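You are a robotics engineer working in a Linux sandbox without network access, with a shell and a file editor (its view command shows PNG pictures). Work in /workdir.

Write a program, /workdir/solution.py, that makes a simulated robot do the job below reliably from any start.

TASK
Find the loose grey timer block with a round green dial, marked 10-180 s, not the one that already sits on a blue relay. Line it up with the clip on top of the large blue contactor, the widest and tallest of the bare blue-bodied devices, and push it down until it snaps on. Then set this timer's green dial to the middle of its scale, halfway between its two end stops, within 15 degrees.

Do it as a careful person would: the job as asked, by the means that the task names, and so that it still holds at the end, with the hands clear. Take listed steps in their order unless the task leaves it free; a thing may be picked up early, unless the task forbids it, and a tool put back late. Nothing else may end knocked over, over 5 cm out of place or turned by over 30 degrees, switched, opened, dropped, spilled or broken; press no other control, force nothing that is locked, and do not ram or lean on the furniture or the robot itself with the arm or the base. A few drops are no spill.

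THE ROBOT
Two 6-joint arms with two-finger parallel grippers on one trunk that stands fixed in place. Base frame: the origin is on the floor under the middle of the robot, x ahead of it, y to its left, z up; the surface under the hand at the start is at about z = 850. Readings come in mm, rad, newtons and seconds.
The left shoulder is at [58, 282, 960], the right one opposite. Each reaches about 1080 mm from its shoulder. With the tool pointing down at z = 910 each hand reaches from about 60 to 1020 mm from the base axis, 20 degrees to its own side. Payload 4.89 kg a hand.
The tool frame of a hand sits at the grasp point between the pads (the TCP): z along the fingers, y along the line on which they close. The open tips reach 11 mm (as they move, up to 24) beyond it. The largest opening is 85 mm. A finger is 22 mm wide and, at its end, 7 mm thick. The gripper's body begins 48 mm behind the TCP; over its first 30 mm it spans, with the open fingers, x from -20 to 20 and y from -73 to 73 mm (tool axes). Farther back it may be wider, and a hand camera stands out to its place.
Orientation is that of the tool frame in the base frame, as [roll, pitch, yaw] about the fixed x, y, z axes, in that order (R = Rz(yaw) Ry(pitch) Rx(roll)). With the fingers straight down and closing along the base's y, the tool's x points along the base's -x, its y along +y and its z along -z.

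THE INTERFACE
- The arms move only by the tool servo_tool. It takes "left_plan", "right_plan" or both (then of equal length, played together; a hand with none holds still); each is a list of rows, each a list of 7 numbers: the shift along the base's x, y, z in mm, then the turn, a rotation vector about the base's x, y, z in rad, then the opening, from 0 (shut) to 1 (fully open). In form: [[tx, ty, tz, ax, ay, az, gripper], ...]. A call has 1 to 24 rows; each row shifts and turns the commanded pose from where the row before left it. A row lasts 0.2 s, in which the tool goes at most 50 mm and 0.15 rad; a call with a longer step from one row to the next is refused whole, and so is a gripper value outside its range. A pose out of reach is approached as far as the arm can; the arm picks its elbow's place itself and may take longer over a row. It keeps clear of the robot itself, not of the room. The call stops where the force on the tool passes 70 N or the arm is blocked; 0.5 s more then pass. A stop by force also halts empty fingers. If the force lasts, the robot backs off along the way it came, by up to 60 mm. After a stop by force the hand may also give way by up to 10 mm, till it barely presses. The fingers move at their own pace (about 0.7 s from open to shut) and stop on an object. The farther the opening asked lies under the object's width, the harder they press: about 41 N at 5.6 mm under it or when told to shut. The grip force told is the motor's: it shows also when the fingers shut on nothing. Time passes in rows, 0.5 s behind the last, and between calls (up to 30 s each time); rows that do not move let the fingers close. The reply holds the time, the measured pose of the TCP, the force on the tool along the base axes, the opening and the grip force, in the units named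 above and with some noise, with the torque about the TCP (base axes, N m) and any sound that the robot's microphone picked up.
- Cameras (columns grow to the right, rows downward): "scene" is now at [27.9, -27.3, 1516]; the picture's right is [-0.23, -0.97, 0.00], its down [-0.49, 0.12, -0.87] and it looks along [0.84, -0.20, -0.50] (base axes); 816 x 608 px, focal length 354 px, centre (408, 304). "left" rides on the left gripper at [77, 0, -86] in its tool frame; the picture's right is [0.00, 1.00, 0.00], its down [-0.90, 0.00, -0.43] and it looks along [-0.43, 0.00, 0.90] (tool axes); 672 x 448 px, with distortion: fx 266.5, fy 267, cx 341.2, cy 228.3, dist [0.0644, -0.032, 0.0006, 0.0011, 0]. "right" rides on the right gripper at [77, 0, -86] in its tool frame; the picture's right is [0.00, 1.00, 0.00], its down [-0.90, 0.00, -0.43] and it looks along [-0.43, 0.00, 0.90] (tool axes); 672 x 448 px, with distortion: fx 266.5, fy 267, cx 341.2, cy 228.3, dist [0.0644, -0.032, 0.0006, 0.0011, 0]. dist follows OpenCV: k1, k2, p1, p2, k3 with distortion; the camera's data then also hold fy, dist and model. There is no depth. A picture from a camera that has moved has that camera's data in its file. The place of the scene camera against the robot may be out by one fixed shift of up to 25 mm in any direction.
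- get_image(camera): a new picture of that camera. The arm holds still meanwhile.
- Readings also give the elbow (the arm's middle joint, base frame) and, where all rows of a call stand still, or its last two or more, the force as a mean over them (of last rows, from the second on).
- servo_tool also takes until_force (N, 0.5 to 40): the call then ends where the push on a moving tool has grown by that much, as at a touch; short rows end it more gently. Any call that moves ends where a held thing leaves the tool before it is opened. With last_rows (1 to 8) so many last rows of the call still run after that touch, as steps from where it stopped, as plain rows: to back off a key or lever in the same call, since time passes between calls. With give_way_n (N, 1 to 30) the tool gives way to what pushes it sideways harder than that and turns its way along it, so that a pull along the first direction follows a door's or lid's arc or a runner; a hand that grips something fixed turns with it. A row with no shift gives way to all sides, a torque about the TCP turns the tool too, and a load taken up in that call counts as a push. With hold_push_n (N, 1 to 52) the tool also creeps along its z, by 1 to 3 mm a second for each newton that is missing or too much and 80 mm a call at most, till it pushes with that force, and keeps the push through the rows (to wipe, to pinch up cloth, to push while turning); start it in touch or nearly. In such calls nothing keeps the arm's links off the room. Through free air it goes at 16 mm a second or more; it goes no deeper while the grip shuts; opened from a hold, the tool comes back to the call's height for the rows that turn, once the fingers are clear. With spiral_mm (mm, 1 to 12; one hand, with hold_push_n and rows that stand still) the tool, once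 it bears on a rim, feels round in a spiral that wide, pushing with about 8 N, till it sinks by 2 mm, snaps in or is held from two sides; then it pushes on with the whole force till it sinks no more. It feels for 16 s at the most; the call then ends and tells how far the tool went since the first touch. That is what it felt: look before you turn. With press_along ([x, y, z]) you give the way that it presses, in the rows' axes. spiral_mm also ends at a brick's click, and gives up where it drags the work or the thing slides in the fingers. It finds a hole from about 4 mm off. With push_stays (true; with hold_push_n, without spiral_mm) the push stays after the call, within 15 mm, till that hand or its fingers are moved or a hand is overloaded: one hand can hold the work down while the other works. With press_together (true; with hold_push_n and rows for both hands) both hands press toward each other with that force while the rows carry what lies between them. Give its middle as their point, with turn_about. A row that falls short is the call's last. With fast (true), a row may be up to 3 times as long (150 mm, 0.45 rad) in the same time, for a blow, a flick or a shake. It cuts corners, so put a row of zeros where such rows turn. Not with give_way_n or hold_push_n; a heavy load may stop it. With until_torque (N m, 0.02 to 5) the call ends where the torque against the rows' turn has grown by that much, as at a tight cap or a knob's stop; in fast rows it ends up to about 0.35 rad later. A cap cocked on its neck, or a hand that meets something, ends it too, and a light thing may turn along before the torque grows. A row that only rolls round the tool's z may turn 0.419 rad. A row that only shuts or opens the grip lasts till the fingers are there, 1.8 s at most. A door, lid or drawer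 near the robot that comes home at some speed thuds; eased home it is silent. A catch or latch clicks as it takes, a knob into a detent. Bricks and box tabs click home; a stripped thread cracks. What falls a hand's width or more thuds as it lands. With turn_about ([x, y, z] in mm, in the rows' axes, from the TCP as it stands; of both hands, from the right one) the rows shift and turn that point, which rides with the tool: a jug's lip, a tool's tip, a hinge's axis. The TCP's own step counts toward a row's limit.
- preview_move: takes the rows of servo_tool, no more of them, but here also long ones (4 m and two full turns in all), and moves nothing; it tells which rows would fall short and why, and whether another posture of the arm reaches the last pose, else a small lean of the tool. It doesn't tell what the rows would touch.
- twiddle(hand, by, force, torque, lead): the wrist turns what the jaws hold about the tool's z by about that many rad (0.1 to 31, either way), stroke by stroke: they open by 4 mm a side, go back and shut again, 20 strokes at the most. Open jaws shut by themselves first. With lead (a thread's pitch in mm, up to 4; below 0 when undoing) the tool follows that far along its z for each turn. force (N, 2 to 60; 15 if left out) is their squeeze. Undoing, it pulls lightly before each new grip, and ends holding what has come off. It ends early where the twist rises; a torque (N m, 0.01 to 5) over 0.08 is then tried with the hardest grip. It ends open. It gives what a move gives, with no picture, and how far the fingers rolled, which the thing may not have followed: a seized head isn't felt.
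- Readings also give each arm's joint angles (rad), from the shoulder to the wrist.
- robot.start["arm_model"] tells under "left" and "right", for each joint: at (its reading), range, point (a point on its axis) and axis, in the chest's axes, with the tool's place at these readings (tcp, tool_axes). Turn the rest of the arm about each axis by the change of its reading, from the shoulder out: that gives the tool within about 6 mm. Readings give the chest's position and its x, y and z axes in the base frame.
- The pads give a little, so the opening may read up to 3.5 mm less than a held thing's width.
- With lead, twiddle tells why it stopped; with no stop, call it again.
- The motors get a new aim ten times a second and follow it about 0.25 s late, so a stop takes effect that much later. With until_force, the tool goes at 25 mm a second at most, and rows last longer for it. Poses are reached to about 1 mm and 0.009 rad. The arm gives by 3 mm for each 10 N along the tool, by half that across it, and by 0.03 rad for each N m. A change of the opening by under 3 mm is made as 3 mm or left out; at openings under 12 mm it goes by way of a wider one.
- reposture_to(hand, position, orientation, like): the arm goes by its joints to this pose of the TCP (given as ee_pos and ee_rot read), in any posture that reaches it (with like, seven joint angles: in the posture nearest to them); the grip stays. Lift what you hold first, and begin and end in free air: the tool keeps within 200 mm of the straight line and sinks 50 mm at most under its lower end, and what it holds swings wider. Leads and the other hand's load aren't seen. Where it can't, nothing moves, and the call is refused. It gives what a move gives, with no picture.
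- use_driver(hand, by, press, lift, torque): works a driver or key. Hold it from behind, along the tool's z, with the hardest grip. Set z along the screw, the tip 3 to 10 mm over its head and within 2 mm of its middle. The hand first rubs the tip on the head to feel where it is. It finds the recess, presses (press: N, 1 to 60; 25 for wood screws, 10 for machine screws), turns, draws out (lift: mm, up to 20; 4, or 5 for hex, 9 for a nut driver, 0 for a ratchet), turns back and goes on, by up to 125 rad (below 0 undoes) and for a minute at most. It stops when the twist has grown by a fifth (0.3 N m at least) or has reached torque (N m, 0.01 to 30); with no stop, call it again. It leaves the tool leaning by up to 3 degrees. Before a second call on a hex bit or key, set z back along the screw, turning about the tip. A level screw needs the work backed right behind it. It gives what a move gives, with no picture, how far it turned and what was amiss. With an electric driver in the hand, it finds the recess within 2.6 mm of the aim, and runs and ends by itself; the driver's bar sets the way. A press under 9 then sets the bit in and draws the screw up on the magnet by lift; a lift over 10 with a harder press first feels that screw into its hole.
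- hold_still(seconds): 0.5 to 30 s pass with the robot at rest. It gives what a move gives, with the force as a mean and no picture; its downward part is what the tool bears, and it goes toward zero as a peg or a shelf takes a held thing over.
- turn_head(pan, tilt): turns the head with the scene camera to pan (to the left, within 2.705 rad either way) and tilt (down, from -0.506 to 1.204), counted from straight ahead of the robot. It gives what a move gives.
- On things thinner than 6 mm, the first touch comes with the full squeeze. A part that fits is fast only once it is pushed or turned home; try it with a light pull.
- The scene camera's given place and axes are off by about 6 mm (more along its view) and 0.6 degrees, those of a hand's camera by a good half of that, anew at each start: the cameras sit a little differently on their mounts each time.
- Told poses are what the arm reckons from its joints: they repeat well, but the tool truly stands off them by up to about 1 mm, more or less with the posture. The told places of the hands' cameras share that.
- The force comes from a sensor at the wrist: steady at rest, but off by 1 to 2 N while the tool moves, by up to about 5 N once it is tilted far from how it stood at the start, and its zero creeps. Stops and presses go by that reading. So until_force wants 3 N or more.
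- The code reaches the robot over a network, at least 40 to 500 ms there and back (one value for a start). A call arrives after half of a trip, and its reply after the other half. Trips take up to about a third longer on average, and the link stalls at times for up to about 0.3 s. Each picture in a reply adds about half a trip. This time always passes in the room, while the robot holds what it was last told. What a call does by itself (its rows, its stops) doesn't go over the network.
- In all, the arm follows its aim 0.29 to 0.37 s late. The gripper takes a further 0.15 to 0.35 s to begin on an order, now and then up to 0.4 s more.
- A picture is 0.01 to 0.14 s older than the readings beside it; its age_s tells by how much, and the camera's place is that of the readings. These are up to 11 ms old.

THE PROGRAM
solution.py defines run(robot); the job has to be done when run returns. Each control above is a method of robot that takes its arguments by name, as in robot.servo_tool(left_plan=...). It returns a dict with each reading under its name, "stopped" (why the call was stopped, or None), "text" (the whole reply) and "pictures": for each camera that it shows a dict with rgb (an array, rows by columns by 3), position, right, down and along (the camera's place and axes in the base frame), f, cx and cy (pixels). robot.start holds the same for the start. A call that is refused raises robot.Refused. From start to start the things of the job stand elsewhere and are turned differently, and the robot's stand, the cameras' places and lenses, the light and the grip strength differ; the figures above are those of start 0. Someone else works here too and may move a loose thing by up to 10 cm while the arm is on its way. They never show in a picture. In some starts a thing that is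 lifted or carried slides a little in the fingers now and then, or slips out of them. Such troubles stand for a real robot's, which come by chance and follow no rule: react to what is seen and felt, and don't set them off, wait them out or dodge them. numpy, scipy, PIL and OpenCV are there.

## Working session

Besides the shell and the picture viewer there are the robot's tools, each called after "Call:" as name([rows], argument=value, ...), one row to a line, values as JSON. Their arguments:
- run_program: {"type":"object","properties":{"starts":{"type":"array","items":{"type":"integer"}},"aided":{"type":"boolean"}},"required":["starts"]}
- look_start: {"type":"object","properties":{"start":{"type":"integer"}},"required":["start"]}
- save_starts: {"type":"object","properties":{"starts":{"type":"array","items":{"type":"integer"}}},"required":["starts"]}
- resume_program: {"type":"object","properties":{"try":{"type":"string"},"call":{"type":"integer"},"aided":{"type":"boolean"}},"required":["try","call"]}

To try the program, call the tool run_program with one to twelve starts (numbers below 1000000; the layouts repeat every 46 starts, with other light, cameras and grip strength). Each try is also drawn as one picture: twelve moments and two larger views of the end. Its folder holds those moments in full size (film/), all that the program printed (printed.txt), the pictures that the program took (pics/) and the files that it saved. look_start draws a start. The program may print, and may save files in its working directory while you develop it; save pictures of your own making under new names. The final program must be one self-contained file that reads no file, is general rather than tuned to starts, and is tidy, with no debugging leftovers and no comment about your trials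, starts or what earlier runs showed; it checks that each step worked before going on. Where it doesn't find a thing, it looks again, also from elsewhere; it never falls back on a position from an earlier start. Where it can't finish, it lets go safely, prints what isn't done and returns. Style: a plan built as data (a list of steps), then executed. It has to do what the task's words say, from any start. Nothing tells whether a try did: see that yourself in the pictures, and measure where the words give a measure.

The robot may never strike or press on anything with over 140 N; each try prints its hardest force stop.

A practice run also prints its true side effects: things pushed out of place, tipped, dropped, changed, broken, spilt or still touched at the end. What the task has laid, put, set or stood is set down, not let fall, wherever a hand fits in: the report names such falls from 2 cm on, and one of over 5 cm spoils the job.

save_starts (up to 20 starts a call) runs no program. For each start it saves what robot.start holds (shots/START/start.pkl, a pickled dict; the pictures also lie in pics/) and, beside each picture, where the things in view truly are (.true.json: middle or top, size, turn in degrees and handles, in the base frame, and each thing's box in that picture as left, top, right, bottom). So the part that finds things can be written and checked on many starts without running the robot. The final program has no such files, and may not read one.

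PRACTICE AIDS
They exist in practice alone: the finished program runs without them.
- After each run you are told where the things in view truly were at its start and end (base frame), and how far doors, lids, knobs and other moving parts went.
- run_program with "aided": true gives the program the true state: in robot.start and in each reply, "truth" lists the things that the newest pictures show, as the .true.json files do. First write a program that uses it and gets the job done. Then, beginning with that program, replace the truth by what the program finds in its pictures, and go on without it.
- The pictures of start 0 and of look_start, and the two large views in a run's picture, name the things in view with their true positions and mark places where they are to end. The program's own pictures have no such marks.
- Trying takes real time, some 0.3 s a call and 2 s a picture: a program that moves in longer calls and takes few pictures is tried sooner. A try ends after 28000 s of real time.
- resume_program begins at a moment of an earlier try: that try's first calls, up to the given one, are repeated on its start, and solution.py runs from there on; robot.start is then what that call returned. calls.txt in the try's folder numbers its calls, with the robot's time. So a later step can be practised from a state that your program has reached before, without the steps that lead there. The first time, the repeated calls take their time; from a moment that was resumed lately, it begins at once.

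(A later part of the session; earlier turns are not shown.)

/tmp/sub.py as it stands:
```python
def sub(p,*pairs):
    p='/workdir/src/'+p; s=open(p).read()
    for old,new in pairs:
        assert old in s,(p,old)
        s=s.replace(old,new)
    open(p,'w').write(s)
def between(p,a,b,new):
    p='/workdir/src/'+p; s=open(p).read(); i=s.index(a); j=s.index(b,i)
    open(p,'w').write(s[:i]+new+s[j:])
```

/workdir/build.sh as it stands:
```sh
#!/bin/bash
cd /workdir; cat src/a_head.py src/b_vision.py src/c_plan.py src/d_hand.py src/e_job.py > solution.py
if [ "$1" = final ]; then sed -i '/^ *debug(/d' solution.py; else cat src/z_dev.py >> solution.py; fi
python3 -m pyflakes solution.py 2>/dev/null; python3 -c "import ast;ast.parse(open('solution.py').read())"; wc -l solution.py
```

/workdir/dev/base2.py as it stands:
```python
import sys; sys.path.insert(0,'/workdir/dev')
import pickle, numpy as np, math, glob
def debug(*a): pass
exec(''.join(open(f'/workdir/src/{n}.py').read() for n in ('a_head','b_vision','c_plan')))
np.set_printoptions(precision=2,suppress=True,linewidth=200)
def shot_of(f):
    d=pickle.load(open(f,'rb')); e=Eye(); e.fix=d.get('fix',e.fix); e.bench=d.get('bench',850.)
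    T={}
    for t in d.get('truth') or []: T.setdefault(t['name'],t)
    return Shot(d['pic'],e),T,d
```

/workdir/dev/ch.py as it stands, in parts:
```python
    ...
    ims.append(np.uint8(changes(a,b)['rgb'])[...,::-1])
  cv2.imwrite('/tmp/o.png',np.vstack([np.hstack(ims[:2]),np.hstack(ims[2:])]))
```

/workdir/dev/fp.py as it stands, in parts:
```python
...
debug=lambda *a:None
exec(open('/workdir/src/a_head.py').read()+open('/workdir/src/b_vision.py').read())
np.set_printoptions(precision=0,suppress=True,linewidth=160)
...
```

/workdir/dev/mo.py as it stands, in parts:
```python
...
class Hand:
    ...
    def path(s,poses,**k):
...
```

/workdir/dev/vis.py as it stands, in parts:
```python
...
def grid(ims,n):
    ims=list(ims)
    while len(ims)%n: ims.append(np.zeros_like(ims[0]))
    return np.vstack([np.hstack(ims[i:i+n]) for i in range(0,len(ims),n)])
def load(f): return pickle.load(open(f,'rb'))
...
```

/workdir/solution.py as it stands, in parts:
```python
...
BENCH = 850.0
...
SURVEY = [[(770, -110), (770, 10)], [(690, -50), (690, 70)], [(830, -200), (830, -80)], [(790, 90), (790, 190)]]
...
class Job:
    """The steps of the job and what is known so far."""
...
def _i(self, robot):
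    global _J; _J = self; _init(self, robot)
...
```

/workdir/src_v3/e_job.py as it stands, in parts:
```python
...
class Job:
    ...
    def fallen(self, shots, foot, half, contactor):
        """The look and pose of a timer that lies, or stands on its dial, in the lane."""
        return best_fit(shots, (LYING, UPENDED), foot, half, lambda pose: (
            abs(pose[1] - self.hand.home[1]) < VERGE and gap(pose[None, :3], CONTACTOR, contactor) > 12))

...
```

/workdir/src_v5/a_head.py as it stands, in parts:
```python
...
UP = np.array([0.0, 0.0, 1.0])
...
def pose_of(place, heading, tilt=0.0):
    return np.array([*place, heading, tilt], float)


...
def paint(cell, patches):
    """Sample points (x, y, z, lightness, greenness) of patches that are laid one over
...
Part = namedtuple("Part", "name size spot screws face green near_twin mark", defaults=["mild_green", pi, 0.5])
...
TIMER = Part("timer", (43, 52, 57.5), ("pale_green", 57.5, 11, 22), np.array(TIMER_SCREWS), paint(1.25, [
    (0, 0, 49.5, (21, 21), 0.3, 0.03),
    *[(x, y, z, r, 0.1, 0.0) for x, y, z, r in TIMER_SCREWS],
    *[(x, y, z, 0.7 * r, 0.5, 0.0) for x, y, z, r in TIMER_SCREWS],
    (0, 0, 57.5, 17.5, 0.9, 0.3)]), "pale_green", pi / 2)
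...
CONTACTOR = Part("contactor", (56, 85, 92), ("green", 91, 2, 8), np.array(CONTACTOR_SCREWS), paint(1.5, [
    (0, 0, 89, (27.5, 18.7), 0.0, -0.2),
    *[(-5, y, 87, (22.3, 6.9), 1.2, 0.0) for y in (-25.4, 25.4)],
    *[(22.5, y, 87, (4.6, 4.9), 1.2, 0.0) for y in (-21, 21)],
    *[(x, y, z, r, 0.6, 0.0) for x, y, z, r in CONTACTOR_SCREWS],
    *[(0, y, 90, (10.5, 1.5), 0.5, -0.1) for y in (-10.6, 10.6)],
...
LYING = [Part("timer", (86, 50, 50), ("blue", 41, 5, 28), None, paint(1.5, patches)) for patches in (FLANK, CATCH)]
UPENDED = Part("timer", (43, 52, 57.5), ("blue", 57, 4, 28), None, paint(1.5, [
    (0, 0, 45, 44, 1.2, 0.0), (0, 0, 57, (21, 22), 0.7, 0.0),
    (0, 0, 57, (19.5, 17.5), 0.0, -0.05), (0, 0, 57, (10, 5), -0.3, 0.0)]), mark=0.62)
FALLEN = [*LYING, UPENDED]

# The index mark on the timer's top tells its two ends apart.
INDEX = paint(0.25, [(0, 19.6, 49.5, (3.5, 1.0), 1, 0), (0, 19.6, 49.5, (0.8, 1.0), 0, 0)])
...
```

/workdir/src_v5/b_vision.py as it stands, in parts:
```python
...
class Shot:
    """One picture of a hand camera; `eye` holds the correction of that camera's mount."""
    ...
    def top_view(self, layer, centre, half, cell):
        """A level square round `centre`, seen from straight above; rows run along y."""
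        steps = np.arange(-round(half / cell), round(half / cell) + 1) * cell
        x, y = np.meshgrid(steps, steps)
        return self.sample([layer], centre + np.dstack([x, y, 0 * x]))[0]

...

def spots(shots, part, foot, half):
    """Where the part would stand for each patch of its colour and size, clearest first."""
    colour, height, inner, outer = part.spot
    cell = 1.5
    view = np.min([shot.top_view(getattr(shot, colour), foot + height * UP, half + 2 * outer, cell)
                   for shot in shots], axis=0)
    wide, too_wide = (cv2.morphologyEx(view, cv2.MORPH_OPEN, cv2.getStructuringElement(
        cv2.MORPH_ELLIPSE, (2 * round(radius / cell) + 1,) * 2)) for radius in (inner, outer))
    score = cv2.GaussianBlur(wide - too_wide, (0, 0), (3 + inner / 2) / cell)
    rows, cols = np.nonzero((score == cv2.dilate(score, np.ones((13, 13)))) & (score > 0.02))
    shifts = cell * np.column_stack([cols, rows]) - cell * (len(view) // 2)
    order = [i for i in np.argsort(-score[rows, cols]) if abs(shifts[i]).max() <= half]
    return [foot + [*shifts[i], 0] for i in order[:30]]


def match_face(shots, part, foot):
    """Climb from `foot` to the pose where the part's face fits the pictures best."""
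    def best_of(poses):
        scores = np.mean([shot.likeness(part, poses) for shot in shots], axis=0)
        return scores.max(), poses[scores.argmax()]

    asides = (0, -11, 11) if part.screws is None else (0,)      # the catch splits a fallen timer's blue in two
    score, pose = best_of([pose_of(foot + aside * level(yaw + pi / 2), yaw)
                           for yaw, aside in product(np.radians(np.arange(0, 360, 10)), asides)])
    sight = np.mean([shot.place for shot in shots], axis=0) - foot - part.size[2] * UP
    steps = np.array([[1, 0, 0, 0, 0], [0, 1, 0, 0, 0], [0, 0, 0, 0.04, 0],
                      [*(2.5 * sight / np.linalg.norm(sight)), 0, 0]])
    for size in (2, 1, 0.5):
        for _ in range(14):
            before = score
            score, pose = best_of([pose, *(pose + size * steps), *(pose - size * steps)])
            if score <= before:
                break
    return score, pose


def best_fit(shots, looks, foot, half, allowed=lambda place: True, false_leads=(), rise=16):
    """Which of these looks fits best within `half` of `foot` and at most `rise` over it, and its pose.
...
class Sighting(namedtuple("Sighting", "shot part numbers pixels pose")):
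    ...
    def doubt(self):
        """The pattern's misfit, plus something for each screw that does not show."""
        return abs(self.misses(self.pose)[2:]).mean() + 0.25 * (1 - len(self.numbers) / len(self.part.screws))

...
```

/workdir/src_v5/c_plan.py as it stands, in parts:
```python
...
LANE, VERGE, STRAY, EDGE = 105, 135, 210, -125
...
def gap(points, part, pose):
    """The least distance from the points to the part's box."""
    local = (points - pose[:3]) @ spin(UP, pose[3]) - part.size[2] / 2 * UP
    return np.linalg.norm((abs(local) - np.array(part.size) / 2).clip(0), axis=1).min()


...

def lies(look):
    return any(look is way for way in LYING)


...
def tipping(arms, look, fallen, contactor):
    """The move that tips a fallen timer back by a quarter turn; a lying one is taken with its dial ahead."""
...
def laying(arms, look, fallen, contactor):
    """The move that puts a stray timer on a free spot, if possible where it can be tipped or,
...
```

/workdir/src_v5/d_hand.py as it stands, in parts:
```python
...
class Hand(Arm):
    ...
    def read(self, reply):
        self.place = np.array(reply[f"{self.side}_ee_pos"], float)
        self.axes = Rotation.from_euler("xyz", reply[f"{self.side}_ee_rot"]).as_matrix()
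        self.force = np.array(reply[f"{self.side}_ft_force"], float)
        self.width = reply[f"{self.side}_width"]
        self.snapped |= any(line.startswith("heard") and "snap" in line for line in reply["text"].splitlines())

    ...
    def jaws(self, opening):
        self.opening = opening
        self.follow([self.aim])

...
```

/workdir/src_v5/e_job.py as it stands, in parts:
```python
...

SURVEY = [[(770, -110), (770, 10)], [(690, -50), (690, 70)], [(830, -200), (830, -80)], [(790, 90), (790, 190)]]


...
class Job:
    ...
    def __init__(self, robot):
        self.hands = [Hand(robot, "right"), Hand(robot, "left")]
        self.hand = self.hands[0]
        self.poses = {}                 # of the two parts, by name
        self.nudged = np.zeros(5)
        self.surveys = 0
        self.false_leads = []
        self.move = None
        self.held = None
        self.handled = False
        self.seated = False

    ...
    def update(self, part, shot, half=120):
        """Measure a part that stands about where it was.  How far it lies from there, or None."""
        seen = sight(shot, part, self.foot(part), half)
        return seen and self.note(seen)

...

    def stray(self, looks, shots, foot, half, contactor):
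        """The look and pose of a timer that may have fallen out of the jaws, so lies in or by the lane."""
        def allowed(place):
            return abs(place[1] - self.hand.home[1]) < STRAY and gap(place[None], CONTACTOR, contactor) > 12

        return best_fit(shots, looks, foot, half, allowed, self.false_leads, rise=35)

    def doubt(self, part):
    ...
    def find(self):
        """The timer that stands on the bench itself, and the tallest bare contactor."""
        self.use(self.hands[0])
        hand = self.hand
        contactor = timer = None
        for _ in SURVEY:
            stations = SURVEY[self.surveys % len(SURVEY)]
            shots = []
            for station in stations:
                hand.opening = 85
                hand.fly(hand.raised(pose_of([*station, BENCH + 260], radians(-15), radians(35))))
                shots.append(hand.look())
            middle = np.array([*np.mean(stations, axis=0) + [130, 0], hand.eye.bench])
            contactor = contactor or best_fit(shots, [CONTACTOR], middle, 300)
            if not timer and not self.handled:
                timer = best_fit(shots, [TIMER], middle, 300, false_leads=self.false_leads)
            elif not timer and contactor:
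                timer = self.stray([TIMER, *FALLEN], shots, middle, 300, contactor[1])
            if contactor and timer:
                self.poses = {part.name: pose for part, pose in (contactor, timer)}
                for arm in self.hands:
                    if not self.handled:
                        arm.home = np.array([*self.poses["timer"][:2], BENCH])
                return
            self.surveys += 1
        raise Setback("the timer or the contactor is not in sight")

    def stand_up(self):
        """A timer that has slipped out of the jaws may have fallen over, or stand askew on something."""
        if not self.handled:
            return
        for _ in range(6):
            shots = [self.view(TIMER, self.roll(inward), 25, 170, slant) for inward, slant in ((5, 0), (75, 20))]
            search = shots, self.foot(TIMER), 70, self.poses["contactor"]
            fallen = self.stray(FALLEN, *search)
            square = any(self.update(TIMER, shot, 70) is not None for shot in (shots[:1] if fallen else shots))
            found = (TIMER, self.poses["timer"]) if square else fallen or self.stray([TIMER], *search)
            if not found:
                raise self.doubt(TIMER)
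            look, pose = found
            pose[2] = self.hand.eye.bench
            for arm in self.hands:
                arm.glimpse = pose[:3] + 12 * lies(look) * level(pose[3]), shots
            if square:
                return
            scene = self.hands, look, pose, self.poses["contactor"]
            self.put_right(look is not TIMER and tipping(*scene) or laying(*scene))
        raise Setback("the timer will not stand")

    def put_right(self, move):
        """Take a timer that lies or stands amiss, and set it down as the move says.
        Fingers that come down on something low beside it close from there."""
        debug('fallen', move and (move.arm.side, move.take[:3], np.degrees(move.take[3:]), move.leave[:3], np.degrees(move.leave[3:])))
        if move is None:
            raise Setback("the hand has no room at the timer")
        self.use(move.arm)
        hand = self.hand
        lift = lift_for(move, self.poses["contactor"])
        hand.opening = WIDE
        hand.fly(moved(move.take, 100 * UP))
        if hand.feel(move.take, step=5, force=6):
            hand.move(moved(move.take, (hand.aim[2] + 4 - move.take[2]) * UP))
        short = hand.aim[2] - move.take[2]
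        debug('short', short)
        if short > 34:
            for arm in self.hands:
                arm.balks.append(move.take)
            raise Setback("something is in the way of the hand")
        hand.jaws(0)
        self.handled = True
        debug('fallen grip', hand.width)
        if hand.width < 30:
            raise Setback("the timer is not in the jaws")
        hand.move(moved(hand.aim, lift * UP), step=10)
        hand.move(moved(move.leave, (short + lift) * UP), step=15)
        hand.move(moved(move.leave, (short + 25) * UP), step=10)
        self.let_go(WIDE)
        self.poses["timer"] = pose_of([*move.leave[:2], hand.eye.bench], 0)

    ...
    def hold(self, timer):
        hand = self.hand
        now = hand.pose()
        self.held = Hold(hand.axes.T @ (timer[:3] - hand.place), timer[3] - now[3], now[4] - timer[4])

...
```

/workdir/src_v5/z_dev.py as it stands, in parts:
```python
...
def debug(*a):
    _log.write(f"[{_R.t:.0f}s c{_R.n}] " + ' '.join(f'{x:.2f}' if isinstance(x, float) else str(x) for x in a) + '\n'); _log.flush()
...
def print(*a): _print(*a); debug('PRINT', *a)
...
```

```bash
cd /workdir && cat > dev/lump.py <<'E'
exec(open('/workdir/dev/base2.py').read())
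import re,os
def mk(a,b,z=48,R=42): return Part("timer",(43,52,57.5),("blue",z,5,28),None,paint(1.5,[(0,0,z-12,R,1.0,0.0),(0,0,z,(a,b),0.0,0.0)]),mark=0.3)
LUMPS=[mk(18,18),mk(20,20,50,36),mk(17,21,48,34)]
def pairs():
    for d in sorted(glob.glob('/workdir/runs/0[23]*')):
        if not os.path.exists(d+'/log.txt'): continue
        fs=sorted(glob.glob(d+'/p*.pkl')); seen=set(); T={}; home=None
        if not fs: continue
        prev=None
        for f in fs:
            s,t,dd=shot_of(f); T.update(t)
            survey=abs(dd['last']['right_ee_pos'][2]-1110)<3 and np.linalg.norm(s.place-dd['last']['right_ee_pos'])<130
            if home is None and 'pneumatic timer' in T: home=np.array(T['pneumatic timer']['centre'])
            if survey and prev is not None and abs(prev.place[1]-s.place[1]+110)<15 and abs(prev.place[0]-s.place[0])<5 and 'large contactor' in T and 'pneumatic timer' in T:
                key=(tuple(T['pneumatic timer']['centre']),tuple(np.round(s.place[:2],-1)))
                if key not in seen: seen.add(key); yield f,[prev,s],dict(T),home
                prev=None
            else: prev=s if survey else None
for f,shots,T,home in pairs():
    if '033' in f or '031' in f: home=np.array([780,-20 if '033' in f else -70,0])
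    c=T['large contactor']; cp=pose_of([*c['centre'][:2],850],radians(c['yaw'])); t=T['pneumatic timer']
    ok=lambda p: -210<p[1]-home[1]<80 and gap(p[None],CONTACTOR,cp)>12
    mid=np.array([*np.mean([s.place[:2] for s in shots],axis=0)+[120,0],850.])
    o=''
    for L in LUMPS:
        F=[match_face(shots,L,s) for s in spots(shots,L,mid,300) if ok(s)]
        F=[x for x in F if -16<x[1][2]-850<35 and ok(x[1][:3])]
        good=[x for x in F if math.dist(x[1][:2],t['centre'][:2])<40]; bad=[x for x in F if math.dist(x[1][:2],t['centre'][:2])>=40]
        g=max(good,key=lambda x:x[0],default=None); b=max(bad,key=lambda x:x[0],default=None)
        o+=(f" {g[0]:.2f} d{math.dist(g[1][:2],t['centre'][:2]):.0f}" if g else ' -').ljust(10)+(f"[{b[0]:.2f} {b[1][0]-home[0]:.0f},{b[1][1]-home[1]:.0f}]" if b else '').ljust(16)+'|'
    if t['tilt']>5 or '[' in o: print(f[14:-4].ljust(18),f"t{t['tilt']:.0f}".ljust(5),o,flush=True)
E
timeout 570 python3 dev/lump.py > /tmp/lump.txt; wc -l /tmp/lump.txt; grep -v " t0 " /tmp/lump.txt | head -50; echo; grep " t0 " /tmp/lump.txt | head -20
```

```text
104 /tmp/lump.txt
020_start6/p123    t72    0.49 d11 [0.24 -14,-182] | 0.50 d18                 | -                        |
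020_start6/p127    t72    0.48 d17                 | 0.46 d19                 | 0.52 d17                 |
020_start6/p147    t72    0.47 d18                 | -                        | 0.47 d15                 |
020_start6/p233    t12    -                        | -                        | -                        |
020_start6/p247    t12    -                        | -                        | -                        |
020_start6/p265    t12    0.34 d37                 | 0.36 d37                 | 0.33 d39                 |
021_start21/p072   t180   0.66 d1                  | 0.66 d3                  | 0.64 d3                  |
021_start21/p076   t180   0.67 d3                  | 0.64 d0                  | 0.65 d3                  |
021_start21/p134   t90    0.50 d13                 | 0.50 d14                 | 0.48 d11                 |
021_start21/p152   t90    0.51 d14                 | 0.50 d13                 | 0.48 d11                 |
021_start21/p188   t90    0.51 d13                 | 0.50 d14                 | 0.49 d11                 |
025_start22/p101   t67    0.35 d2                  | 0.35 d5                  | 0.38 d14                 |
025_start22/p105   t67    0.24 d10                 | 0.27 d5                  | 0.27 d11                 |
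025_start22/p109   t67    -                        | -                        | -                        |
025_start33/p087   t67    0.50 d11 [0.30 -16,-183] | 0.48 d10                 | -                        |
026_start22/p006   t67    0.34 d1  [0.43 -72,-189] | 0.36 d3  [0.54 -169,-183]| 0.37 d12 [0.42 -75,-184] |
027_start22/p006   t67    0.34 d7  [0.39 -68,-41]  | 0.35 d4  [0.54 -169,-183]| 0.37 d15 [0.51 -170,-164]|
027_start22/p087   t67    -        [0.42 -80,-54]  | -        [0.52 -80,-44]  | -        [0.52 -81,-41]  |
027_start22/p202   t72    -        [0.33 -68,-110] | -        [0.52 -79,-45]  | -        [0.42 -77,-106] |
029_start41/p121   t67    -                        | 0.57 d15                 | -                        |
029_start41/p190   t89    0.56 d12                 | 0.56 d13                 | 0.61 d11                 |
029_start41/p233   t90    0.54 d13                 | 0.55 d13                 | 0.54 d10                 |
029_start41/p273   t89    -                        | 0.60 d11                 | -                        |
029_start41/p312   t89    0.59 d11                 | 0.59 d12                 | 0.62 d10                 |
029_start41/p333   t89    0.62 d11 [0.35 33,-182]  | -                        | -                        |
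029_start41/p373   t89    0.58 d13                 | 0.58 d14                 | 0.61 d11                 |
030_start120/p085  t79    0.40 d25                 | 0.42 d27                 | 0.45 d24                 |
030_start120/p099  t79    0.37 d33                 | 0.40 d29                 | 0.41 d25                 |
030_start120/p103  t79    0.38 d18                 | 0.40 d17                 | 0.48 d14                 |
030_start120/p166  t79    0.41 d25                 | 0.43 d26                 | 0.46 d24                 |
030_start120/p184  t79    0.38 d17                 | 0.39 d18                 | 0.46 d13                 |
030_start120/p199  t79    0.38 d29 [0.40 -73,-175] | 0.40 d25                 | 0.42 d24                 |
031_start120/p006  t79    0.41 d25                 | 0.42 d26                 | 0.46 d23                 |
031_start120/p030  t99    0.70 d8                  | 0.72 d8                  | 0.67 d7                  |
032_start6/p006    t12    0.35 d38 [0.38 14,-193]  | 0.37 d38 [0.46 10,-187]  | -        [0.55 12,-194]  |
032_start6/p025    t11    0.35 d39 [0.39 11,-183]  | 0.37 d39 [0.47 10,-189]  | -        [0.54 11,-189]  |
032_start6/p094    t10    0.35 d38 [0.46 -84,-185] | 0.37 d38 [0.44 10,-180]  | 0.33 d39 [0.52 9,-201]   |
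032_start6/p318    t10    0.35 d38 [0.31 -100,-108]| 0.37 d39 [0.53 -85,-187] | -        [0.56 -87,-194] |
033_start6/p006    t12    0.35 d38                 | 0.37 d38                 | -        [0.33 -21,-172] |
033_start6/p138    t99    -        [0.35 -48,-207] | -        [0.40 -55,-193] | -        [0.46 -56,-184] |
033_start6/p179    t99    0.67 d14 [0.34 -54,-200] | 0.68 d13 [0.40 -54,-188] | 0.60 d16 [0.38 47,-118]  |
033_start6/p238    t99    0.68 d13 [0.31 -35,-172] | 0.68 d12 [0.40 61,-88]   | 0.60 d15 [0.41 62,-86]   |
033_start6/p299    t99    0.66 d14 [0.28 -26,-168] | 0.68 d13 [0.43 57,-88]   | 0.60 d16 [0.48 55,-86]   |
033_start6/p359    t99    0.57 d14 [0.35 36,-93]   | 0.62 d13 [0.40 31,-93]   | 0.55 d15 [0.46 33,-89]   |
033_start6/p420    t99    0.61 d14 [0.35 44,-100]  | 0.65 d13 [0.39 -42,-181] | 0.57 d14 [0.45 40,-94]   |
033_start6/p441    t99    0.62 d14 [0.35 41,-96]   | 0.65 d13 [0.40 39,-96]   | 0.57 d14 [0.45 40,-93]   |
033_start6/p522    t89    0.52 d14 [0.38 51,-78]   | 0.53 d15 [0.54 106,-209] | -        [0.47 52,-88]   |
033_start6/p526    t89    0.32 d17 [0.41 -43,-124] | -        [0.46 -45,-119] | -        [0.45 -46,-130] |
033_start6/p534    t89    0.50 d15 [0.43 51,-76]   | 0.52 d16 [0.45 51,-79]   | 0.58 d13 [0.52 54,-80]   |
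033_start6/p603    t89    0.54 d17 [0.46 52,-77]   | 0.52 d17 [0.47 51,-79]   | -        [0.47 57,-78]   |

020_start16/p006   t0     -                        | -        [0.16 136,-62]  | -        [0.17 141,-59]  |
020_start25/p006   t0     -        [0.40 -77,-180] | -        [0.42 -75,-183] | -        [0.13 204,-65]  |
020_start3/p006    t0     -                        | -        [0.32 31,-173]  | -        [0.31 37,-178]  |
020_start40/p006   t0     -        [0.27 -13,-162] | -        [0.27 -13,-161] | -        [0.32 -15,-164] |
020_start6/p006    t0     -        [0.25 -17,-179] | -        [0.25 -24,-180] | -                        |
020_start7/p006    t0     -                        | -        [0.40 -76,-189] | -                        |
021_start18/p006   t0     -        [0.36 35,-176]  | -                        | -        [0.41 39,-207]  |
021_start21/p006   t0     -                        | -        [0.43 30,-198]  | -        [0.49 30,-200]  |
021_start33/p006   t0     -        [0.27 -9,-174]  | -                        | -                        |
021_start33/p158   t0     -        [0.27 -16,-175] | -                        | -                        |
021_start45/p006   t0     -        [0.37 35,-209]  | -        [0.43 31,-204]  | -        [0.50 32,-205]  |
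021_start49/p006   t0     -        [0.38 27,-178]  | -        [0.39 24,-177]  | -                        |
021_start6/p006    t0     -        [0.25 -17,-179] | -        [0.25 -24,-180] | -                        |
025_start12/p006   t0     -        [0.24 -14,-181] | -                        | -                        |
025_start13/p006   t0     -                        | -        [0.39 28,-210]  | -                        |
025_start14/p006   t0     -        [0.35 26,-174]  | -                        | -                        |
025_start23/p006   t0     -                        | -        [0.42 29,-204]  | -        [0.49 31,-206]  |
025_start33/p006   t0     -        [0.27 -9,-174]  | -                        | -                        |
025_start8/p006    t0     -                        | -        [0.42 30,-202]  | -                        |
028_start29/p006   t0     -                        | -        [0.36 38,-209]  | -                        |
```

```bash
cd /workdir && cat > dev/chg.py <<'E'
exec(open('/workdir/dev/base2.py').read())
import re,os
from vis import grid
def pairs():
    for d in sorted(glob.glob('/workdir/runs/0[23]*')):
        if not os.path.exists(d+'/log.txt') or 'left the tool' not in open(d+'/log.txt').read() or re.search('02[67]_|03[123]_',d): continue
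        fs=sorted(glob.glob(d+'/p*.pkl')); seen=set(); T={}; home=None
        prev=None; first=None
        for f in fs:
            s,t,dd=shot_of(f); T.update(t)
            survey=abs(dd['last']['right_ee_pos'][2]-1110)<3 and np.linalg.norm(s.place-dd['last']['right_ee_pos'])<130
            if home is None and 'pneumatic timer' in T: home=np.array(T['pneumatic timer']['centre'])
            if survey and prev is not None and abs(prev.place[1]-s.place[1]+110)<15 and abs(prev.place[0]-s.place[0])<5 and 'large contactor' in T and 'pneumatic timer' in T:
                key=(tuple(T['pneumatic timer']['centre']),)
                if first is None: first=[prev,s]
                elif key not in seen and np.linalg.norm(s.place-first[1].place)<8:
                    seen.add(key)
                    for x in first: x.eye=s.eye
                    yield f,first,[prev,s],dict(T),home
                prev=None
            else: prev=s if survey else None
if __name__=='__main__':
  import pickle
  out=[]
  for f,first,shots,T,home in pairs(): out.append((f,first,shots,T,home))
  pickle.dump([(f,[x.__dict__ for x in a],[x.__dict__ for x in b],T,h) for f,a,b,T,h in out],open('/tmp/chg.pkl','wb'))
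  print(len(out))
E
python3 dev/chg.py
cat > dev/chg2.py <<'E'
exec(open('/workdir/dev/base2.py').read())
from vis import grid
def mk(d): s=Shot.__new__(Shot); s.__dict__.update(d); return s
ims=[]
for f,a,b,T,home in pickle.load(open('/tmp/chg.pkl','rb')):
    a=[mk(x) for x in a]; b=[mk(x) for x in b]; t=T['pneumatic timer']
    mid=np.array([home[0]+50,home[1]-40,878.])
    V=[]
    for x,y in zip(a,b):
        d=[s.top_view(cv2.GaussianBlur(s.log,(0,0),1.5)[...,k],mid,200,1.5) for s in (x,y) for k in range(3)]
        d=np.array(d[3:])-np.array(d[:3]); d-=np.median(d,axis=(1,2),keepdims=True)
        V.append(abs(d).max(axis=0))
    v=np.min(V,axis=0)
    im=cv2.cvtColor(np.uint8((v*255).clip(0,255)),cv2.COLOR_GRAY2BGR)
    c=(np.array(t['centre'][:2])-mid[:2])/1.5+len(v)//2
    cv2.circle(im,tuple(int(k) for k in c),3,(0,0,255),-1); cv2.putText(im,f[14:-4]+f" t{t['tilt']:.0f}",(2,12),0,0.45,(0,255,255))
    ims.append(im)
cv2.imwrite('/tmp/o.png',grid(ims[:20],5))
E
python3 dev/chg2.py
```

```text
17
```

View /tmp/o.png

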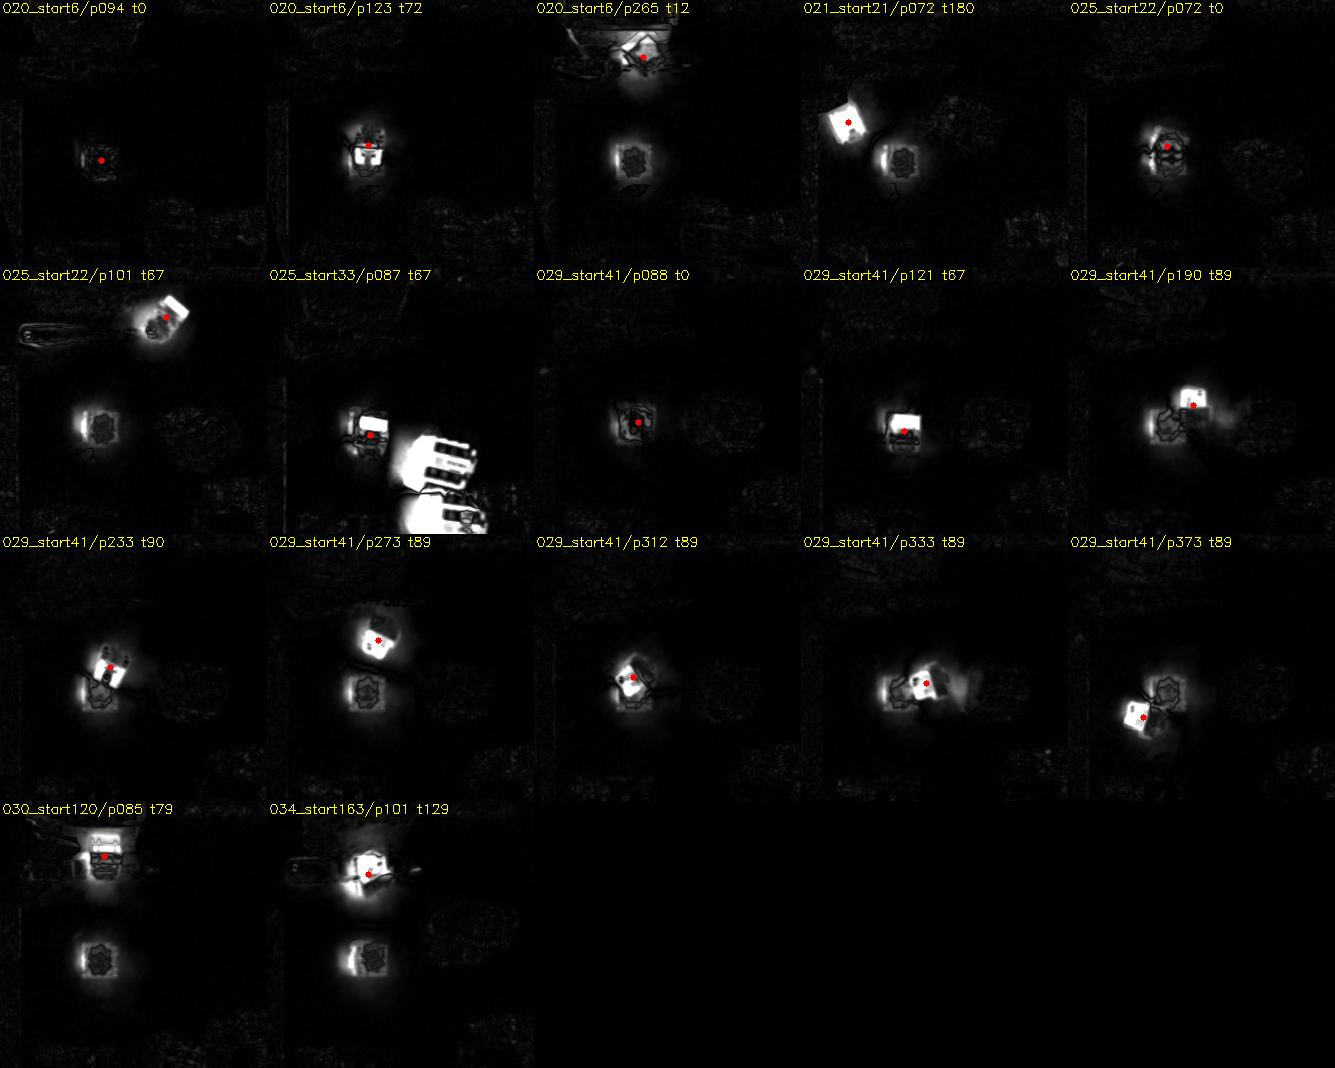

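```bash
cd /workdir && cat /tmp/sub.py && python3 - <<'E'
exec(open('/tmp/sub.py').read())
sub('b_vision.py',
('''def spots(shots, part, foot, half):
''','''def peaks(score, cell, foot, half, least):
    """The places within `half` of `foot` where a top view's score peaks over `least`, highest first."""
    rows, cols = np.nonzero((score == cv2.dilate(score, np.ones((13, 13)))) & (score > least))
    shifts = cell * np.column_stack([cols, rows]) - cell * (len(score) // 2)
    order = [i for i in np.argsort(-score[rows, cols]) if abs(shifts[i]).max() <= half]
    return [foot + [*shifts[i], 0] for i in order[:30]]


def spots(shots, part, foot, half):
'''),
('''    score = cv2.GaussianBlur(wide - too_wide, (0, 0), (3 + inner / 2) / cell)
    rows, cols = np.nonzero((score == cv2.dilate(score, np.ones((13, 13)))) & (score > 0.02))
    shifts = cell * np.column_stack([cols, rows]) - cell * (len(view) // 2)
    order = [i for i in np.argsort(-score[rows, cols]) if abs(shifts[i]).max() <= half]
    return [foot + [*shifts[i], 0] for i in order[:30]]
''','''    return peaks(cv2.GaussianBlur(wide - too_wide, (0, 0), (3 + inner / 2) / cell), cell, foot, half, 0.02)


def newcomers(before, shots, foot, half):
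    """Where things of the timer's size lie that the same views did not show before, clearest first."""
    cell = 1.5
    square = foot + 30 * UP, half + 40, cell
    changes = []
    for old, new in zip(before, shots):
        change = cv2.GaussianBlur(new.top_view(new.log, *square) - old.top_view(old.log, *square), (0, 0), 1.5)
        change = abs(change - np.median(change, axis=(0, 1))).max(axis=2)
        changes.append(change.clip(0, 0.3) * (1 - new.top_view(new.bare, *square)))
    return peaks(cv2.GaussianBlur(np.min(changes, axis=0), (0, 0), 18 / cell), cell, foot, half, 0.12)
'''))
E
cat > dev/chg3.py <<'E'
exec(open('/workdir/dev/base2.py').read())
def mk(d): s=Shot.__new__(Shot); s.__dict__.update(d); return s
_p=peaks
def peaks(score,cell,foot,half,least):
    r=_p(score,cell,foot,half,0.05)
    return [(p,score[tuple(np.rint((p-foot)[1::-1]/cell).astype(int)+len(score)//2)]) for p in r]
for f,a,b,T,home in pickle.load(open('/tmp/chg.pkl','rb')):
    a=[mk(x) for x in a]; b=[mk(x) for x in b]; t=T['pneumatic timer']; c=T['large contactor']; cp=pose_of([*c['centre'][:2],850],radians(c['yaw']))
    r=[(p,s) for p,s in newcomers(a,b,np.array([900,-50,850.]),300) if gap(p[None],CONTACTOR,cp)>12]
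    print(f[14:-4].ljust(18),f"t{t['tilt']:.0f}".ljust(5),' '.join(f"{s:.2f}({p[0]-t['centre'][0]:.0f},{p[1]-t['centre'][1]:.0f})" for p,s in r))
E
python3 dev/chg3.py
```

```text
def sub(p,*pairs):
    p='/workdir/src/'+p; s=open(p).read()
    for old,new in pairs:
        assert old in s,(p,old)
        s=s.replace(old,new)
    open(p,'w').write(s)
def between(p,a,b,new):
    p='/workdir/src/'+p; s=open(p).read(); i=s.index(a); j=s.index(b,i)
    open(p,'w').write(s[:i]+new+s[j:])
020_start6/p094    t0    
020_start6/p123    t72   0.19(-3,7) 0.06(-57,250) 0.05(-164,46)
020_start6/p265    t12   0.24(-9,-16) 0.06(-177,177)
021_start21/p072   t180  0.24(-5,2) 0.08(439,-223) 0.07(-20,270) 0.05(370,246)
025_start22/p072   t0    0.15(-12,-7) 0.06(-77,264)
025_start22/p101   t67   0.25(-14,0) 0.07(-178,407) 0.07(-195,28)
025_start33/p087   t67   0.18(-2,-8) 0.05(52,294) 0.05(-91,266)
029_start41/p088   t0    0.10(-16,4)
029_start41/p121   t67   0.19(-4,-8) 0.06(-33,262)
029_start41/p190   t89   0.20(-0,-6)
029_start41/p233   t90   0.20(-6,0)
029_start41/p273   t89   0.22(-6,4)
029_start41/p312   t89   0.20(-8,3) 0.05(-39,291)
029_start41/p333   t89   0.21(-6,0) 0.18(42,6)
029_start41/p373   t89   0.20(-8,-2)
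030_start120/p085  t79   0.25(-4,-16)
034_start163/p101  t129  0.25(-6,-11)
```

```bash
cd /workdir && cat > dev/chg4.py <<'E'
exec(open('/workdir/dev/base2.py').read())
def mk(d): s=Shot.__new__(Shot); s.__dict__.update(d); return s
D=[(f,[mk(x) for x in a],[mk(x) for x in b],T) for f,a,b,T,home in pickle.load(open('/tmp/chg.pkl','rb')) if math.dist(T['pneumatic timer']['centre'][:2],home[:2])>45]
def nc(before,shots,foot,half,z,lo,hi,tintw,sig):
    cell=1.5; square=foot+z*UP,half+40,cell; changes=[]
    for old,new in zip(before,shots):
        change=cv2.GaussianBlur(new.top_view(new.log,*square)-old.top_view(old.log,*square),(0,0),1.5)
        change-=np.median(change,axis=(0,1))
        change=abs(change).max(axis=2) if not tintw else np.ptp(change,axis=2)*tintw
        changes.append(((change-lo)/(hi-lo)).clip(0,1)*(1-new.top_view(new.bare,*square)))
    sc=cv2.GaussianBlur(np.min(changes,axis=0),(0,0),sig/cell)
    return [(p,sc[tuple(np.rint((p-foot)[1::-1]/cell).astype(int)+len(sc)//2)]) for p in peaks(sc,cell,foot,half,0.1)]
print([f[14:-4] for f,*_ in D])
for z,lo,hi,tw,sig in [(30,0,.3,0,18),(40,0,.3,0,18),(40,.1,.5,0,18),(40,0,.3,3,18),(40,.1,.4,3,18),(45,.1,.4,3,18),(40,.1,.3,2,20),(35,.1,.3,2,20)]:
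    o=''; bad=0
    for f,a,b,T in D:
        t=T['pneumatic timer']; c=T['large contactor']; cp=pose_of([*c['centre'][:2],850],radians(c['yaw']))
        r=[(p,s) for p,s in nc(a,b,np.array([900,-90,850.]),220,z,lo,hi,tw,sig) if gap(p[None],CONTACTOR,cp)>12]
        p,s=r[0]; o+=f" {s:.2f}({p[0]-t['centre'][0]:.0f},{p[1]-t['centre'][1]:.0f})".ljust(14); bad=max([bad]+[s for p,s in r[1:]])
    print((z,lo,hi,tw,sig),o,round(bad,2))
E
python3 dev/chg4.py
```

```text
['020_start6/p265', '021_start21/p072', '025_start22/p101', '029_start41/p190', '029_start41/p273', '029_start41/p373', '030_start120/p085', '034_start163/p101']
(30, 0, 0.3, 0, 18)  0.79(-9,-16)  0.81(-5,2)    0.83(-14,1)   0.68(-0,-6)   0.73(-6,4)    0.66(-8,-2)   0.82(-4,-16)  0.85(-8,-10)  0.22
(40, 0, 0.3, 0, 18)  0.79(-9,-13)  0.77(-4,2)    0.81(-16,6)   0.65(-0,-4)   0.70(-6,6)    0.62(-6,-2)   0.81(-4,-11)  0.84(-9,-4)   0.19
(40, 0.1, 0.5, 0, 18)  0.61(-6,-16)  0.71(-2,2)    0.60(-10,1)   0.53(-2,-8)   0.61(-6,6)    0.53(-8,-2)   0.65(-4,-16)  0.74(-9,0)    0
(40, 0, 0.3, 3, 18)  0.84(-10,-13) 0.65(-2,1)    0.68(-10,8)   0.69(-2,3)    0.64(-3,0)    0.64(1,-1)    0.86(-6,-5)   0.83(-8,-8)   0.32
(40, 0.1, 0.4, 3, 18)  0.73(-9,-13)  0.57(-2,1)    0.54(-8,8)    0.61(-0,2)    0.58(-2,0)    0.60(1,-1)    0.78(-4,-5)   0.75(-4,-4)   0.12
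(45, 0.1, 0.4, 3, 18)  0.74(-8,-12)  0.57(-2,1)    0.53(-9,10)   0.58(-2,3)    0.56(-3,2)    0.57(2,-1)    0.77(-4,-4)   0.74(-6,-2)   0.11
(40, 0.1, 0.3, 2, 20)  0.62(-9,-13)  0.47(-2,1)    0.44(-8,8)    0.49(-0,0)    0.48(-2,2)    0.50(1,-1)    0.68(-4,-5)   0.65(-3,-4)   0
(35, 0.1, 0.3, 2, 20)  0.62(-9,-14)  0.47(-2,1)    0.44(-6,7)    0.50(-0,0)    0.50(-2,0)    0.51(-0,-1)   0.69(-4,-6)   0.65(-3,-8)   0
```

```bash
cd /workdir && python3 - <<'E'
exec(open('/tmp/sub.py').read())
between('b_vision.py','def newcomers','def match_face','''def newcomers(before, shots, foot, half):
    """Where things of the timer's size lie that the same views did not show before, clearest
    first.  Only changes of hue count, so shadows do not."""
    cell = 1.5
    square = foot + 40 * UP, half + 40, cell
    changes = []
    for old, new in zip(before, shots):
        change = cv2.GaussianBlur(new.top_view(new.log, *square) - old.top_view(old.log, *square), (0, 0), 1.5)
        hue = np.ptp(change - np.median(change, axis=(0, 1)), axis=2)
        changes.append((10 * hue - 0.3).clip(0, 1) * (1 - new.top_view(new.bare, *square)))
    return peaks(cv2.GaussianBlur(np.min(changes, axis=0), (0, 0), 18 / cell), cell, foot, half, 0.35)


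''')
sub('e_job.py',
('''        self.false_leads = []
''','''        self.false_leads = []
        self.untouched = {}             # the surveys' pictures from before the timer was handled
        self.newcomer = None            # where something has come to lie since then
'''),
('''    def stray(self, looks, shots, foot, half, contactor):
        """The look and pose of a timer that may have fallen out of the jaws, so lies in or by the lane."""
        def allowed(place):
            return abs(place[1] - self.hand.home[1]) < STRAY and gap(place[None], CONTACTOR, contactor) > 12

        return best_fit(shots, looks, foot, half, allowed, self.false_leads, rise=35)
''','''    def in_range(self, place, contactor):
        """Whether a timer that has fallen out of the jaws can lie here: in or by the lane."""
        return abs(place[1] - self.hand.home[1]) < STRAY and gap(place[None], CONTACTOR, contactor) > 12

    def stray(self, looks, shots, foot, half, contactor):
        """The look and pose of a timer that may have fallen."""
        return best_fit(shots, looks, foot, half, lambda place: self.in_range(place, contactor), self.false_leads, 35)
'''),
('''            if not timer and not self.handled:
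                timer = best_fit(shots, [TIMER], middle, 300, false_leads=self.false_leads)
            elif not timer and contactor:
                timer = self.stray([TIMER, *FALLEN], shots, middle, 300, contactor[1])
''','''            if not self.handled:
                self.untouched[stations] = shots
                timer = timer or best_fit(shots, [TIMER], middle, 300, false_leads=self.false_leads)
            elif contactor:
                if stations in self.untouched:
                    self.newcomer = next(((JUMBLED, pose_of(place, 0))
                                          for place in newcomers(self.untouched[stations], shots, middle, 300)
                                          if self.in_range(place, contactor[1])), None)
                timer = self.stray([TIMER, *FALLEN], shots, middle, 300, contactor[1]) or self.newcomer
'''),
('''SURVEY = [[(770, -110), (770, 10)], [(690, -50), (690, 70)], [(830, -200), (830, -80)], [(790, 90), (790, 190)]]
''','''SURVEY = [((770, -110), (770, 10)), ((690, -50), (690, 70)), ((830, -200), (830, -80)), ((790, 90), (790, 190))]
'''),
('''            found = (TIMER, self.poses["timer"]) if square else fallen or self.stray([TIMER], *search)
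            if not found:
                raise self.doubt(TIMER)
''','''            found = (TIMER, self.poses["timer"]) if square else fallen or self.stray([TIMER], *search) or self.newcomer
            if not found or math.dist(found[1][:2], search[1][:2]) > 100:
                raise self.doubt(TIMER)
'''),
('''            self.put_right(look is not TIMER and tipping(*scene) or laying(*scene))
''','''            self.put_right(among(look, FALLEN) and tipping(*scene) or laying(*scene))
'''),
('''        hand.jaws(0)
        self.handled = True
        debug('fallen grip', hand.width)
''','''        hand.jaws(0)
        self.handled, self.newcomer = True, None
        debug('fallen grip', hand.width)
'''),
('''        hand.jaws(0)
        self.handled = True
        self.hold(timer)
''','''        hand.jaws(0)
        self.handled, self.newcomer = True, None
        self.hold(timer)
'''))
sub('c_plan.py',
('''def lies(look):
    return any(look is way for way in LYING)
''','''def among(look, looks):
    return any(look is other for other in looks)


def lies(look):
    return among(look, LYING)
'''))
sub('a_head.py',
('''FALLEN = [*LYING, UPENDED]
''','''FALLEN = [*LYING, UPENDED]
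JUMBLED = Part("timer", (57.5, 57.5, 57.5), None, None, None)       # lying anyhow, on top of something
'''))
E
grep -n "def stand_up" -A24 src/e_job.py; cat dev/mk.py; grep -n "" runs/034_start163/calls.txt | sed -n 92,100p
```

```text
146:    def stand_up(self):
147-        """A timer that has slipped out of the jaws may have fallen over, or stand askew on something."""
148-        if not self.handled:
149-            return
150-        for _ in range(6):
151-            shots = [self.view(TIMER, self.roll(inward), 25, 170, slant) for inward, slant in ((5, 0), (75, 20))]
152-            search = shots, self.foot(TIMER), 70, self.poses["contactor"]
153-            fallen = self.stray(FALLEN, *search)
154-            square = any(self.update(TIMER, shot, 70) is not None for shot in (shots[:1] if fallen else shots))
155-            found = (TIMER, self.poses["timer"]) if square else fallen or self.stray([TIMER], *search) or self.newcomer
156-            if not found or math.dist(found[1][:2], search[1][:2]) > 100:
157-                raise self.doubt(TIMER)
158-            look, pose = found
159-            pose[2] = self.hand.eye.bench
160-            for arm in self.hands:
161-                arm.glimpse = pose[:3] + 12 * lies(look) * level(pose[3]), shots
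162-            if square:
163-                return
164-            scene = self.hands, look, pose, self.poses["contactor"]
165-            self.put_right(among(look, FALLEN) and tipping(*scene) or laying(*scene))
166-        raise Setback("the timer will not stand")
167-
168-    def put_right(self, move):
169-        """Take a timer that lies or stands amiss, and set it down as the move says.
170-        Fingers that come down on something low beside it close from there."""
# dev: build a resume version with given state
import sys,subprocess
subprocess.run(['/workdir/build.sh'])
home,handled=sys.argv[1],sys.argv[2]
open('/workdir/solution.py','a').write(f'''
def _i2(self, robot):
    _i(self, robot); self.handled = {handled}
    for a in self.hands: a.home = np.array([{home}, BENCH])
Job.__init__ = _i2
''')
92:92 171.4 s servo_tool
93:93 173.6 s servo_tool
94:94 175.7 s servo_tool
95:95 177.3 s servo_tool
96:96 179.2 s servo_tool
97:97 180.6 s servo_tool
98:98 182.3 s servo_tool
99:99 182.6 s get_image
100:100 184.4 s servo_tool
```

```bash
cd /workdir && ./build.sh
```

```text
1550 solution.py
```

Call:
run_program(starts=[163], aided=true)

```text
start 163: the program ran to its end; ended at 337 s after 188 calls; force stops 0; side effects: none; picture: runs/035_start163/film.png
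truly, at the start (base frame, mm): large contactor middle [1019.0, -159.0, 896.0], turned 0.0 degrees; 10-180 s delay dial middle [880.0, -120.0, 903.0], turned to -90.0 degrees (shut -135.0, open 135.0); level timer mode dial middle [799.0, 138.0, 915.0], turned to -0.0 degrees (shut -135.0, open 135.0); level timer range dial middle [812.0, 139.0, 915.0], turned to -0.0 degrees (shut -135.0, open 135.0); level timer time dial middle [825.0, 139.0, 917.0], turned to -0.0 degrees (shut -135.0, open 135.0); time relay middle [823.0, 92.0, 890.0], turned -90.0 degrees; time relay middle [824.0, 69.0, 890.0], turned -90.0 degrees; phase monitor middle [823.0, 113.0, 890.0], turned -90.0 degrees; level timer middle [815.0, 136.0, 882.0], turned -88.0 degrees; push-button contact block middle [798.0, 21.0, 863.0], turned -87.0 degrees
truly, at the end (base frame, mm): large contactor middle [1019.0, -157.0, 896.0], turned 0.0 degrees; 10-180 s delay dial middle [1019.0, -156.0, 993.0], turned to 0.4 degrees (shut -135.0, open 135.0); pneumatic timer middle [1019.0, -156.0, 965.0], turned 0.0 degrees; timer release catch middle [1019.0, -177.0, 959.0], turned to -0.0 degrees (shut 0.0, open 16.0); contact carrier middle [1019.0, -156.0, 938.0], slid to -0.0 (shut 0.0, open 4.0); power relay middle [1075.0, -18.0, 863.0], turned -92.0 degrees; starter start button middle [870.0, 20.0, 926.0], slid to 0.0 (shut 0.0, open 4.0); dimmer module middle [1133.0, -11.0, 862.0], turned -94.0 degrees; latching relay middle [1063.0, 34.0, 861.0], turned -87.0 degrees; terminal screwdriver middle [865.0, -265.0, 865.0], turned -2.0 degrees; starter stop button middle [869.0, 36.0, 922.0], slid to 4.0 (shut 0.0, open 4.0); current dial middle [869.0, 50.0, 926.0], turned to 0.0 degrees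 (shut -135.0, open 135.0); motor starter middle [869.0, 34.0, 887.0], turned -89.0 degrees; contactor tester probe lid middle [1091.0, -442.0, 999.0], turned to -0.0 degrees (shut 0.0, open 130.0); sealed relay middle [1158.0, 39.0, 860.0], turned -75.0 degrees; contact carrier middle [964.0, 118.0, 924.0], slid to -0.0 (shut 0.0, open 4.0)
truly, parts that move: 10-180 s delay dial turns from -135 (shut) to 135 (open) degrees: -90 at the start, -90 to 0.4 on the way, 0.4 at the end; level timer mode dial turns from -135 (shut) to 135 (open) degrees: -0 at the start, -0 to -0 on the way, -0 at the end; level timer range dial turns from -135 (shut) to 135 (open) degrees: -0 at the start, -0 to -0 on the way, -0 at the end; level timer time dial turns from -135 (shut) to 135 (open) degrees: -0 at the start, -0 to -0 on the way, -0 at the end; contact block catch turns from 0 (shut) to 16 (open) degrees: -0 at the start, -0 to -0 on the way, -0 at the end; contact block catch turns from 0 (shut) to 16 (open) degrees: -0 at the start, -0 to -0 on the way, -0 at the end; timer release catch turns from 0 (shut) to 16 (open) degrees: -0 at the start, -0 to -0 on the way, -0 at the end; starter start button slides from 0 (shut) to 4 (open) mm: 0 at the start, 0 to 0 on the way, 0 at the end
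Could not snap it onto the contactor: the clip is out of this grasp's reach.
The timer is on the contactor and its dial is at mid-scale.
```

```bash
cd /workdir && cat > dev/mk.py <<'E'
# dev: build a resume version with given state
import sys,subprocess
subprocess.run(['/workdir/build.sh'])
home,run=sys.argv[1],sys.argv[2]
open('/workdir/solution.py','a').write(f'''
def _i2(self, robot):
    _i(self, robot); self.handled = True
    for a in self.hands: a.home = np.array([{home}, BENCH])
    self.untouched[SURVEY[0]] = [Shot(pickle.load(open(f'/workdir/runs/{run}/p00{{n}}.pkl', 'rb'))['pic'], self.hands[0].eye) for n in (4, 6)]
Job.__init__ = _i2
''')
E
python3 dev/mk.py "880,-120" 034_start163; grep -v " see \|truth" runs/035_start163/log.txt | cut -c1-170 | sed -n 8,24p
```

```text
1550 solution.py
[125s c71]  calib left 0.14 [-0.9  2.3  2.5] [-0.2  0.1 -0.2] 849.47
[125s c71]  plan timer left tilt 45 275>325
[140s c78]  took 50.10 [-33.5  -0.1  37.8]
[149s c84]  plan seat right tilt 35 325>360
[156s c86] done bring them within one arm's reach
[174s c93]  took 50.10 [-28.6  -1.   44.4]
[177s c95] held cost 0.39 5 -0.11 0.10
[177s c95] done pick up the timer
[177s c95] PRINT Could not snap it onto the contactor: the clip is out of this grasp's reach.
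[185s c98] STOP stopped in row 16 (right hand): the held thing left the tool; the commanded pose is now th [ 874.1 -122.3  923.7]
[195s c106] done find the timer and the contactor
[211s c113] done stand the timer up if it has fallen
[224s c121] done measure both from close by
[224s c121]  plan seat right tilt 35 360>360
[224s c121] done bring them within one arm's reach
[237s c128]  took 50.10 [-27.6   0.2  45. ]
[240s c130] held cost 0.03 4 -0.06 0.08
```

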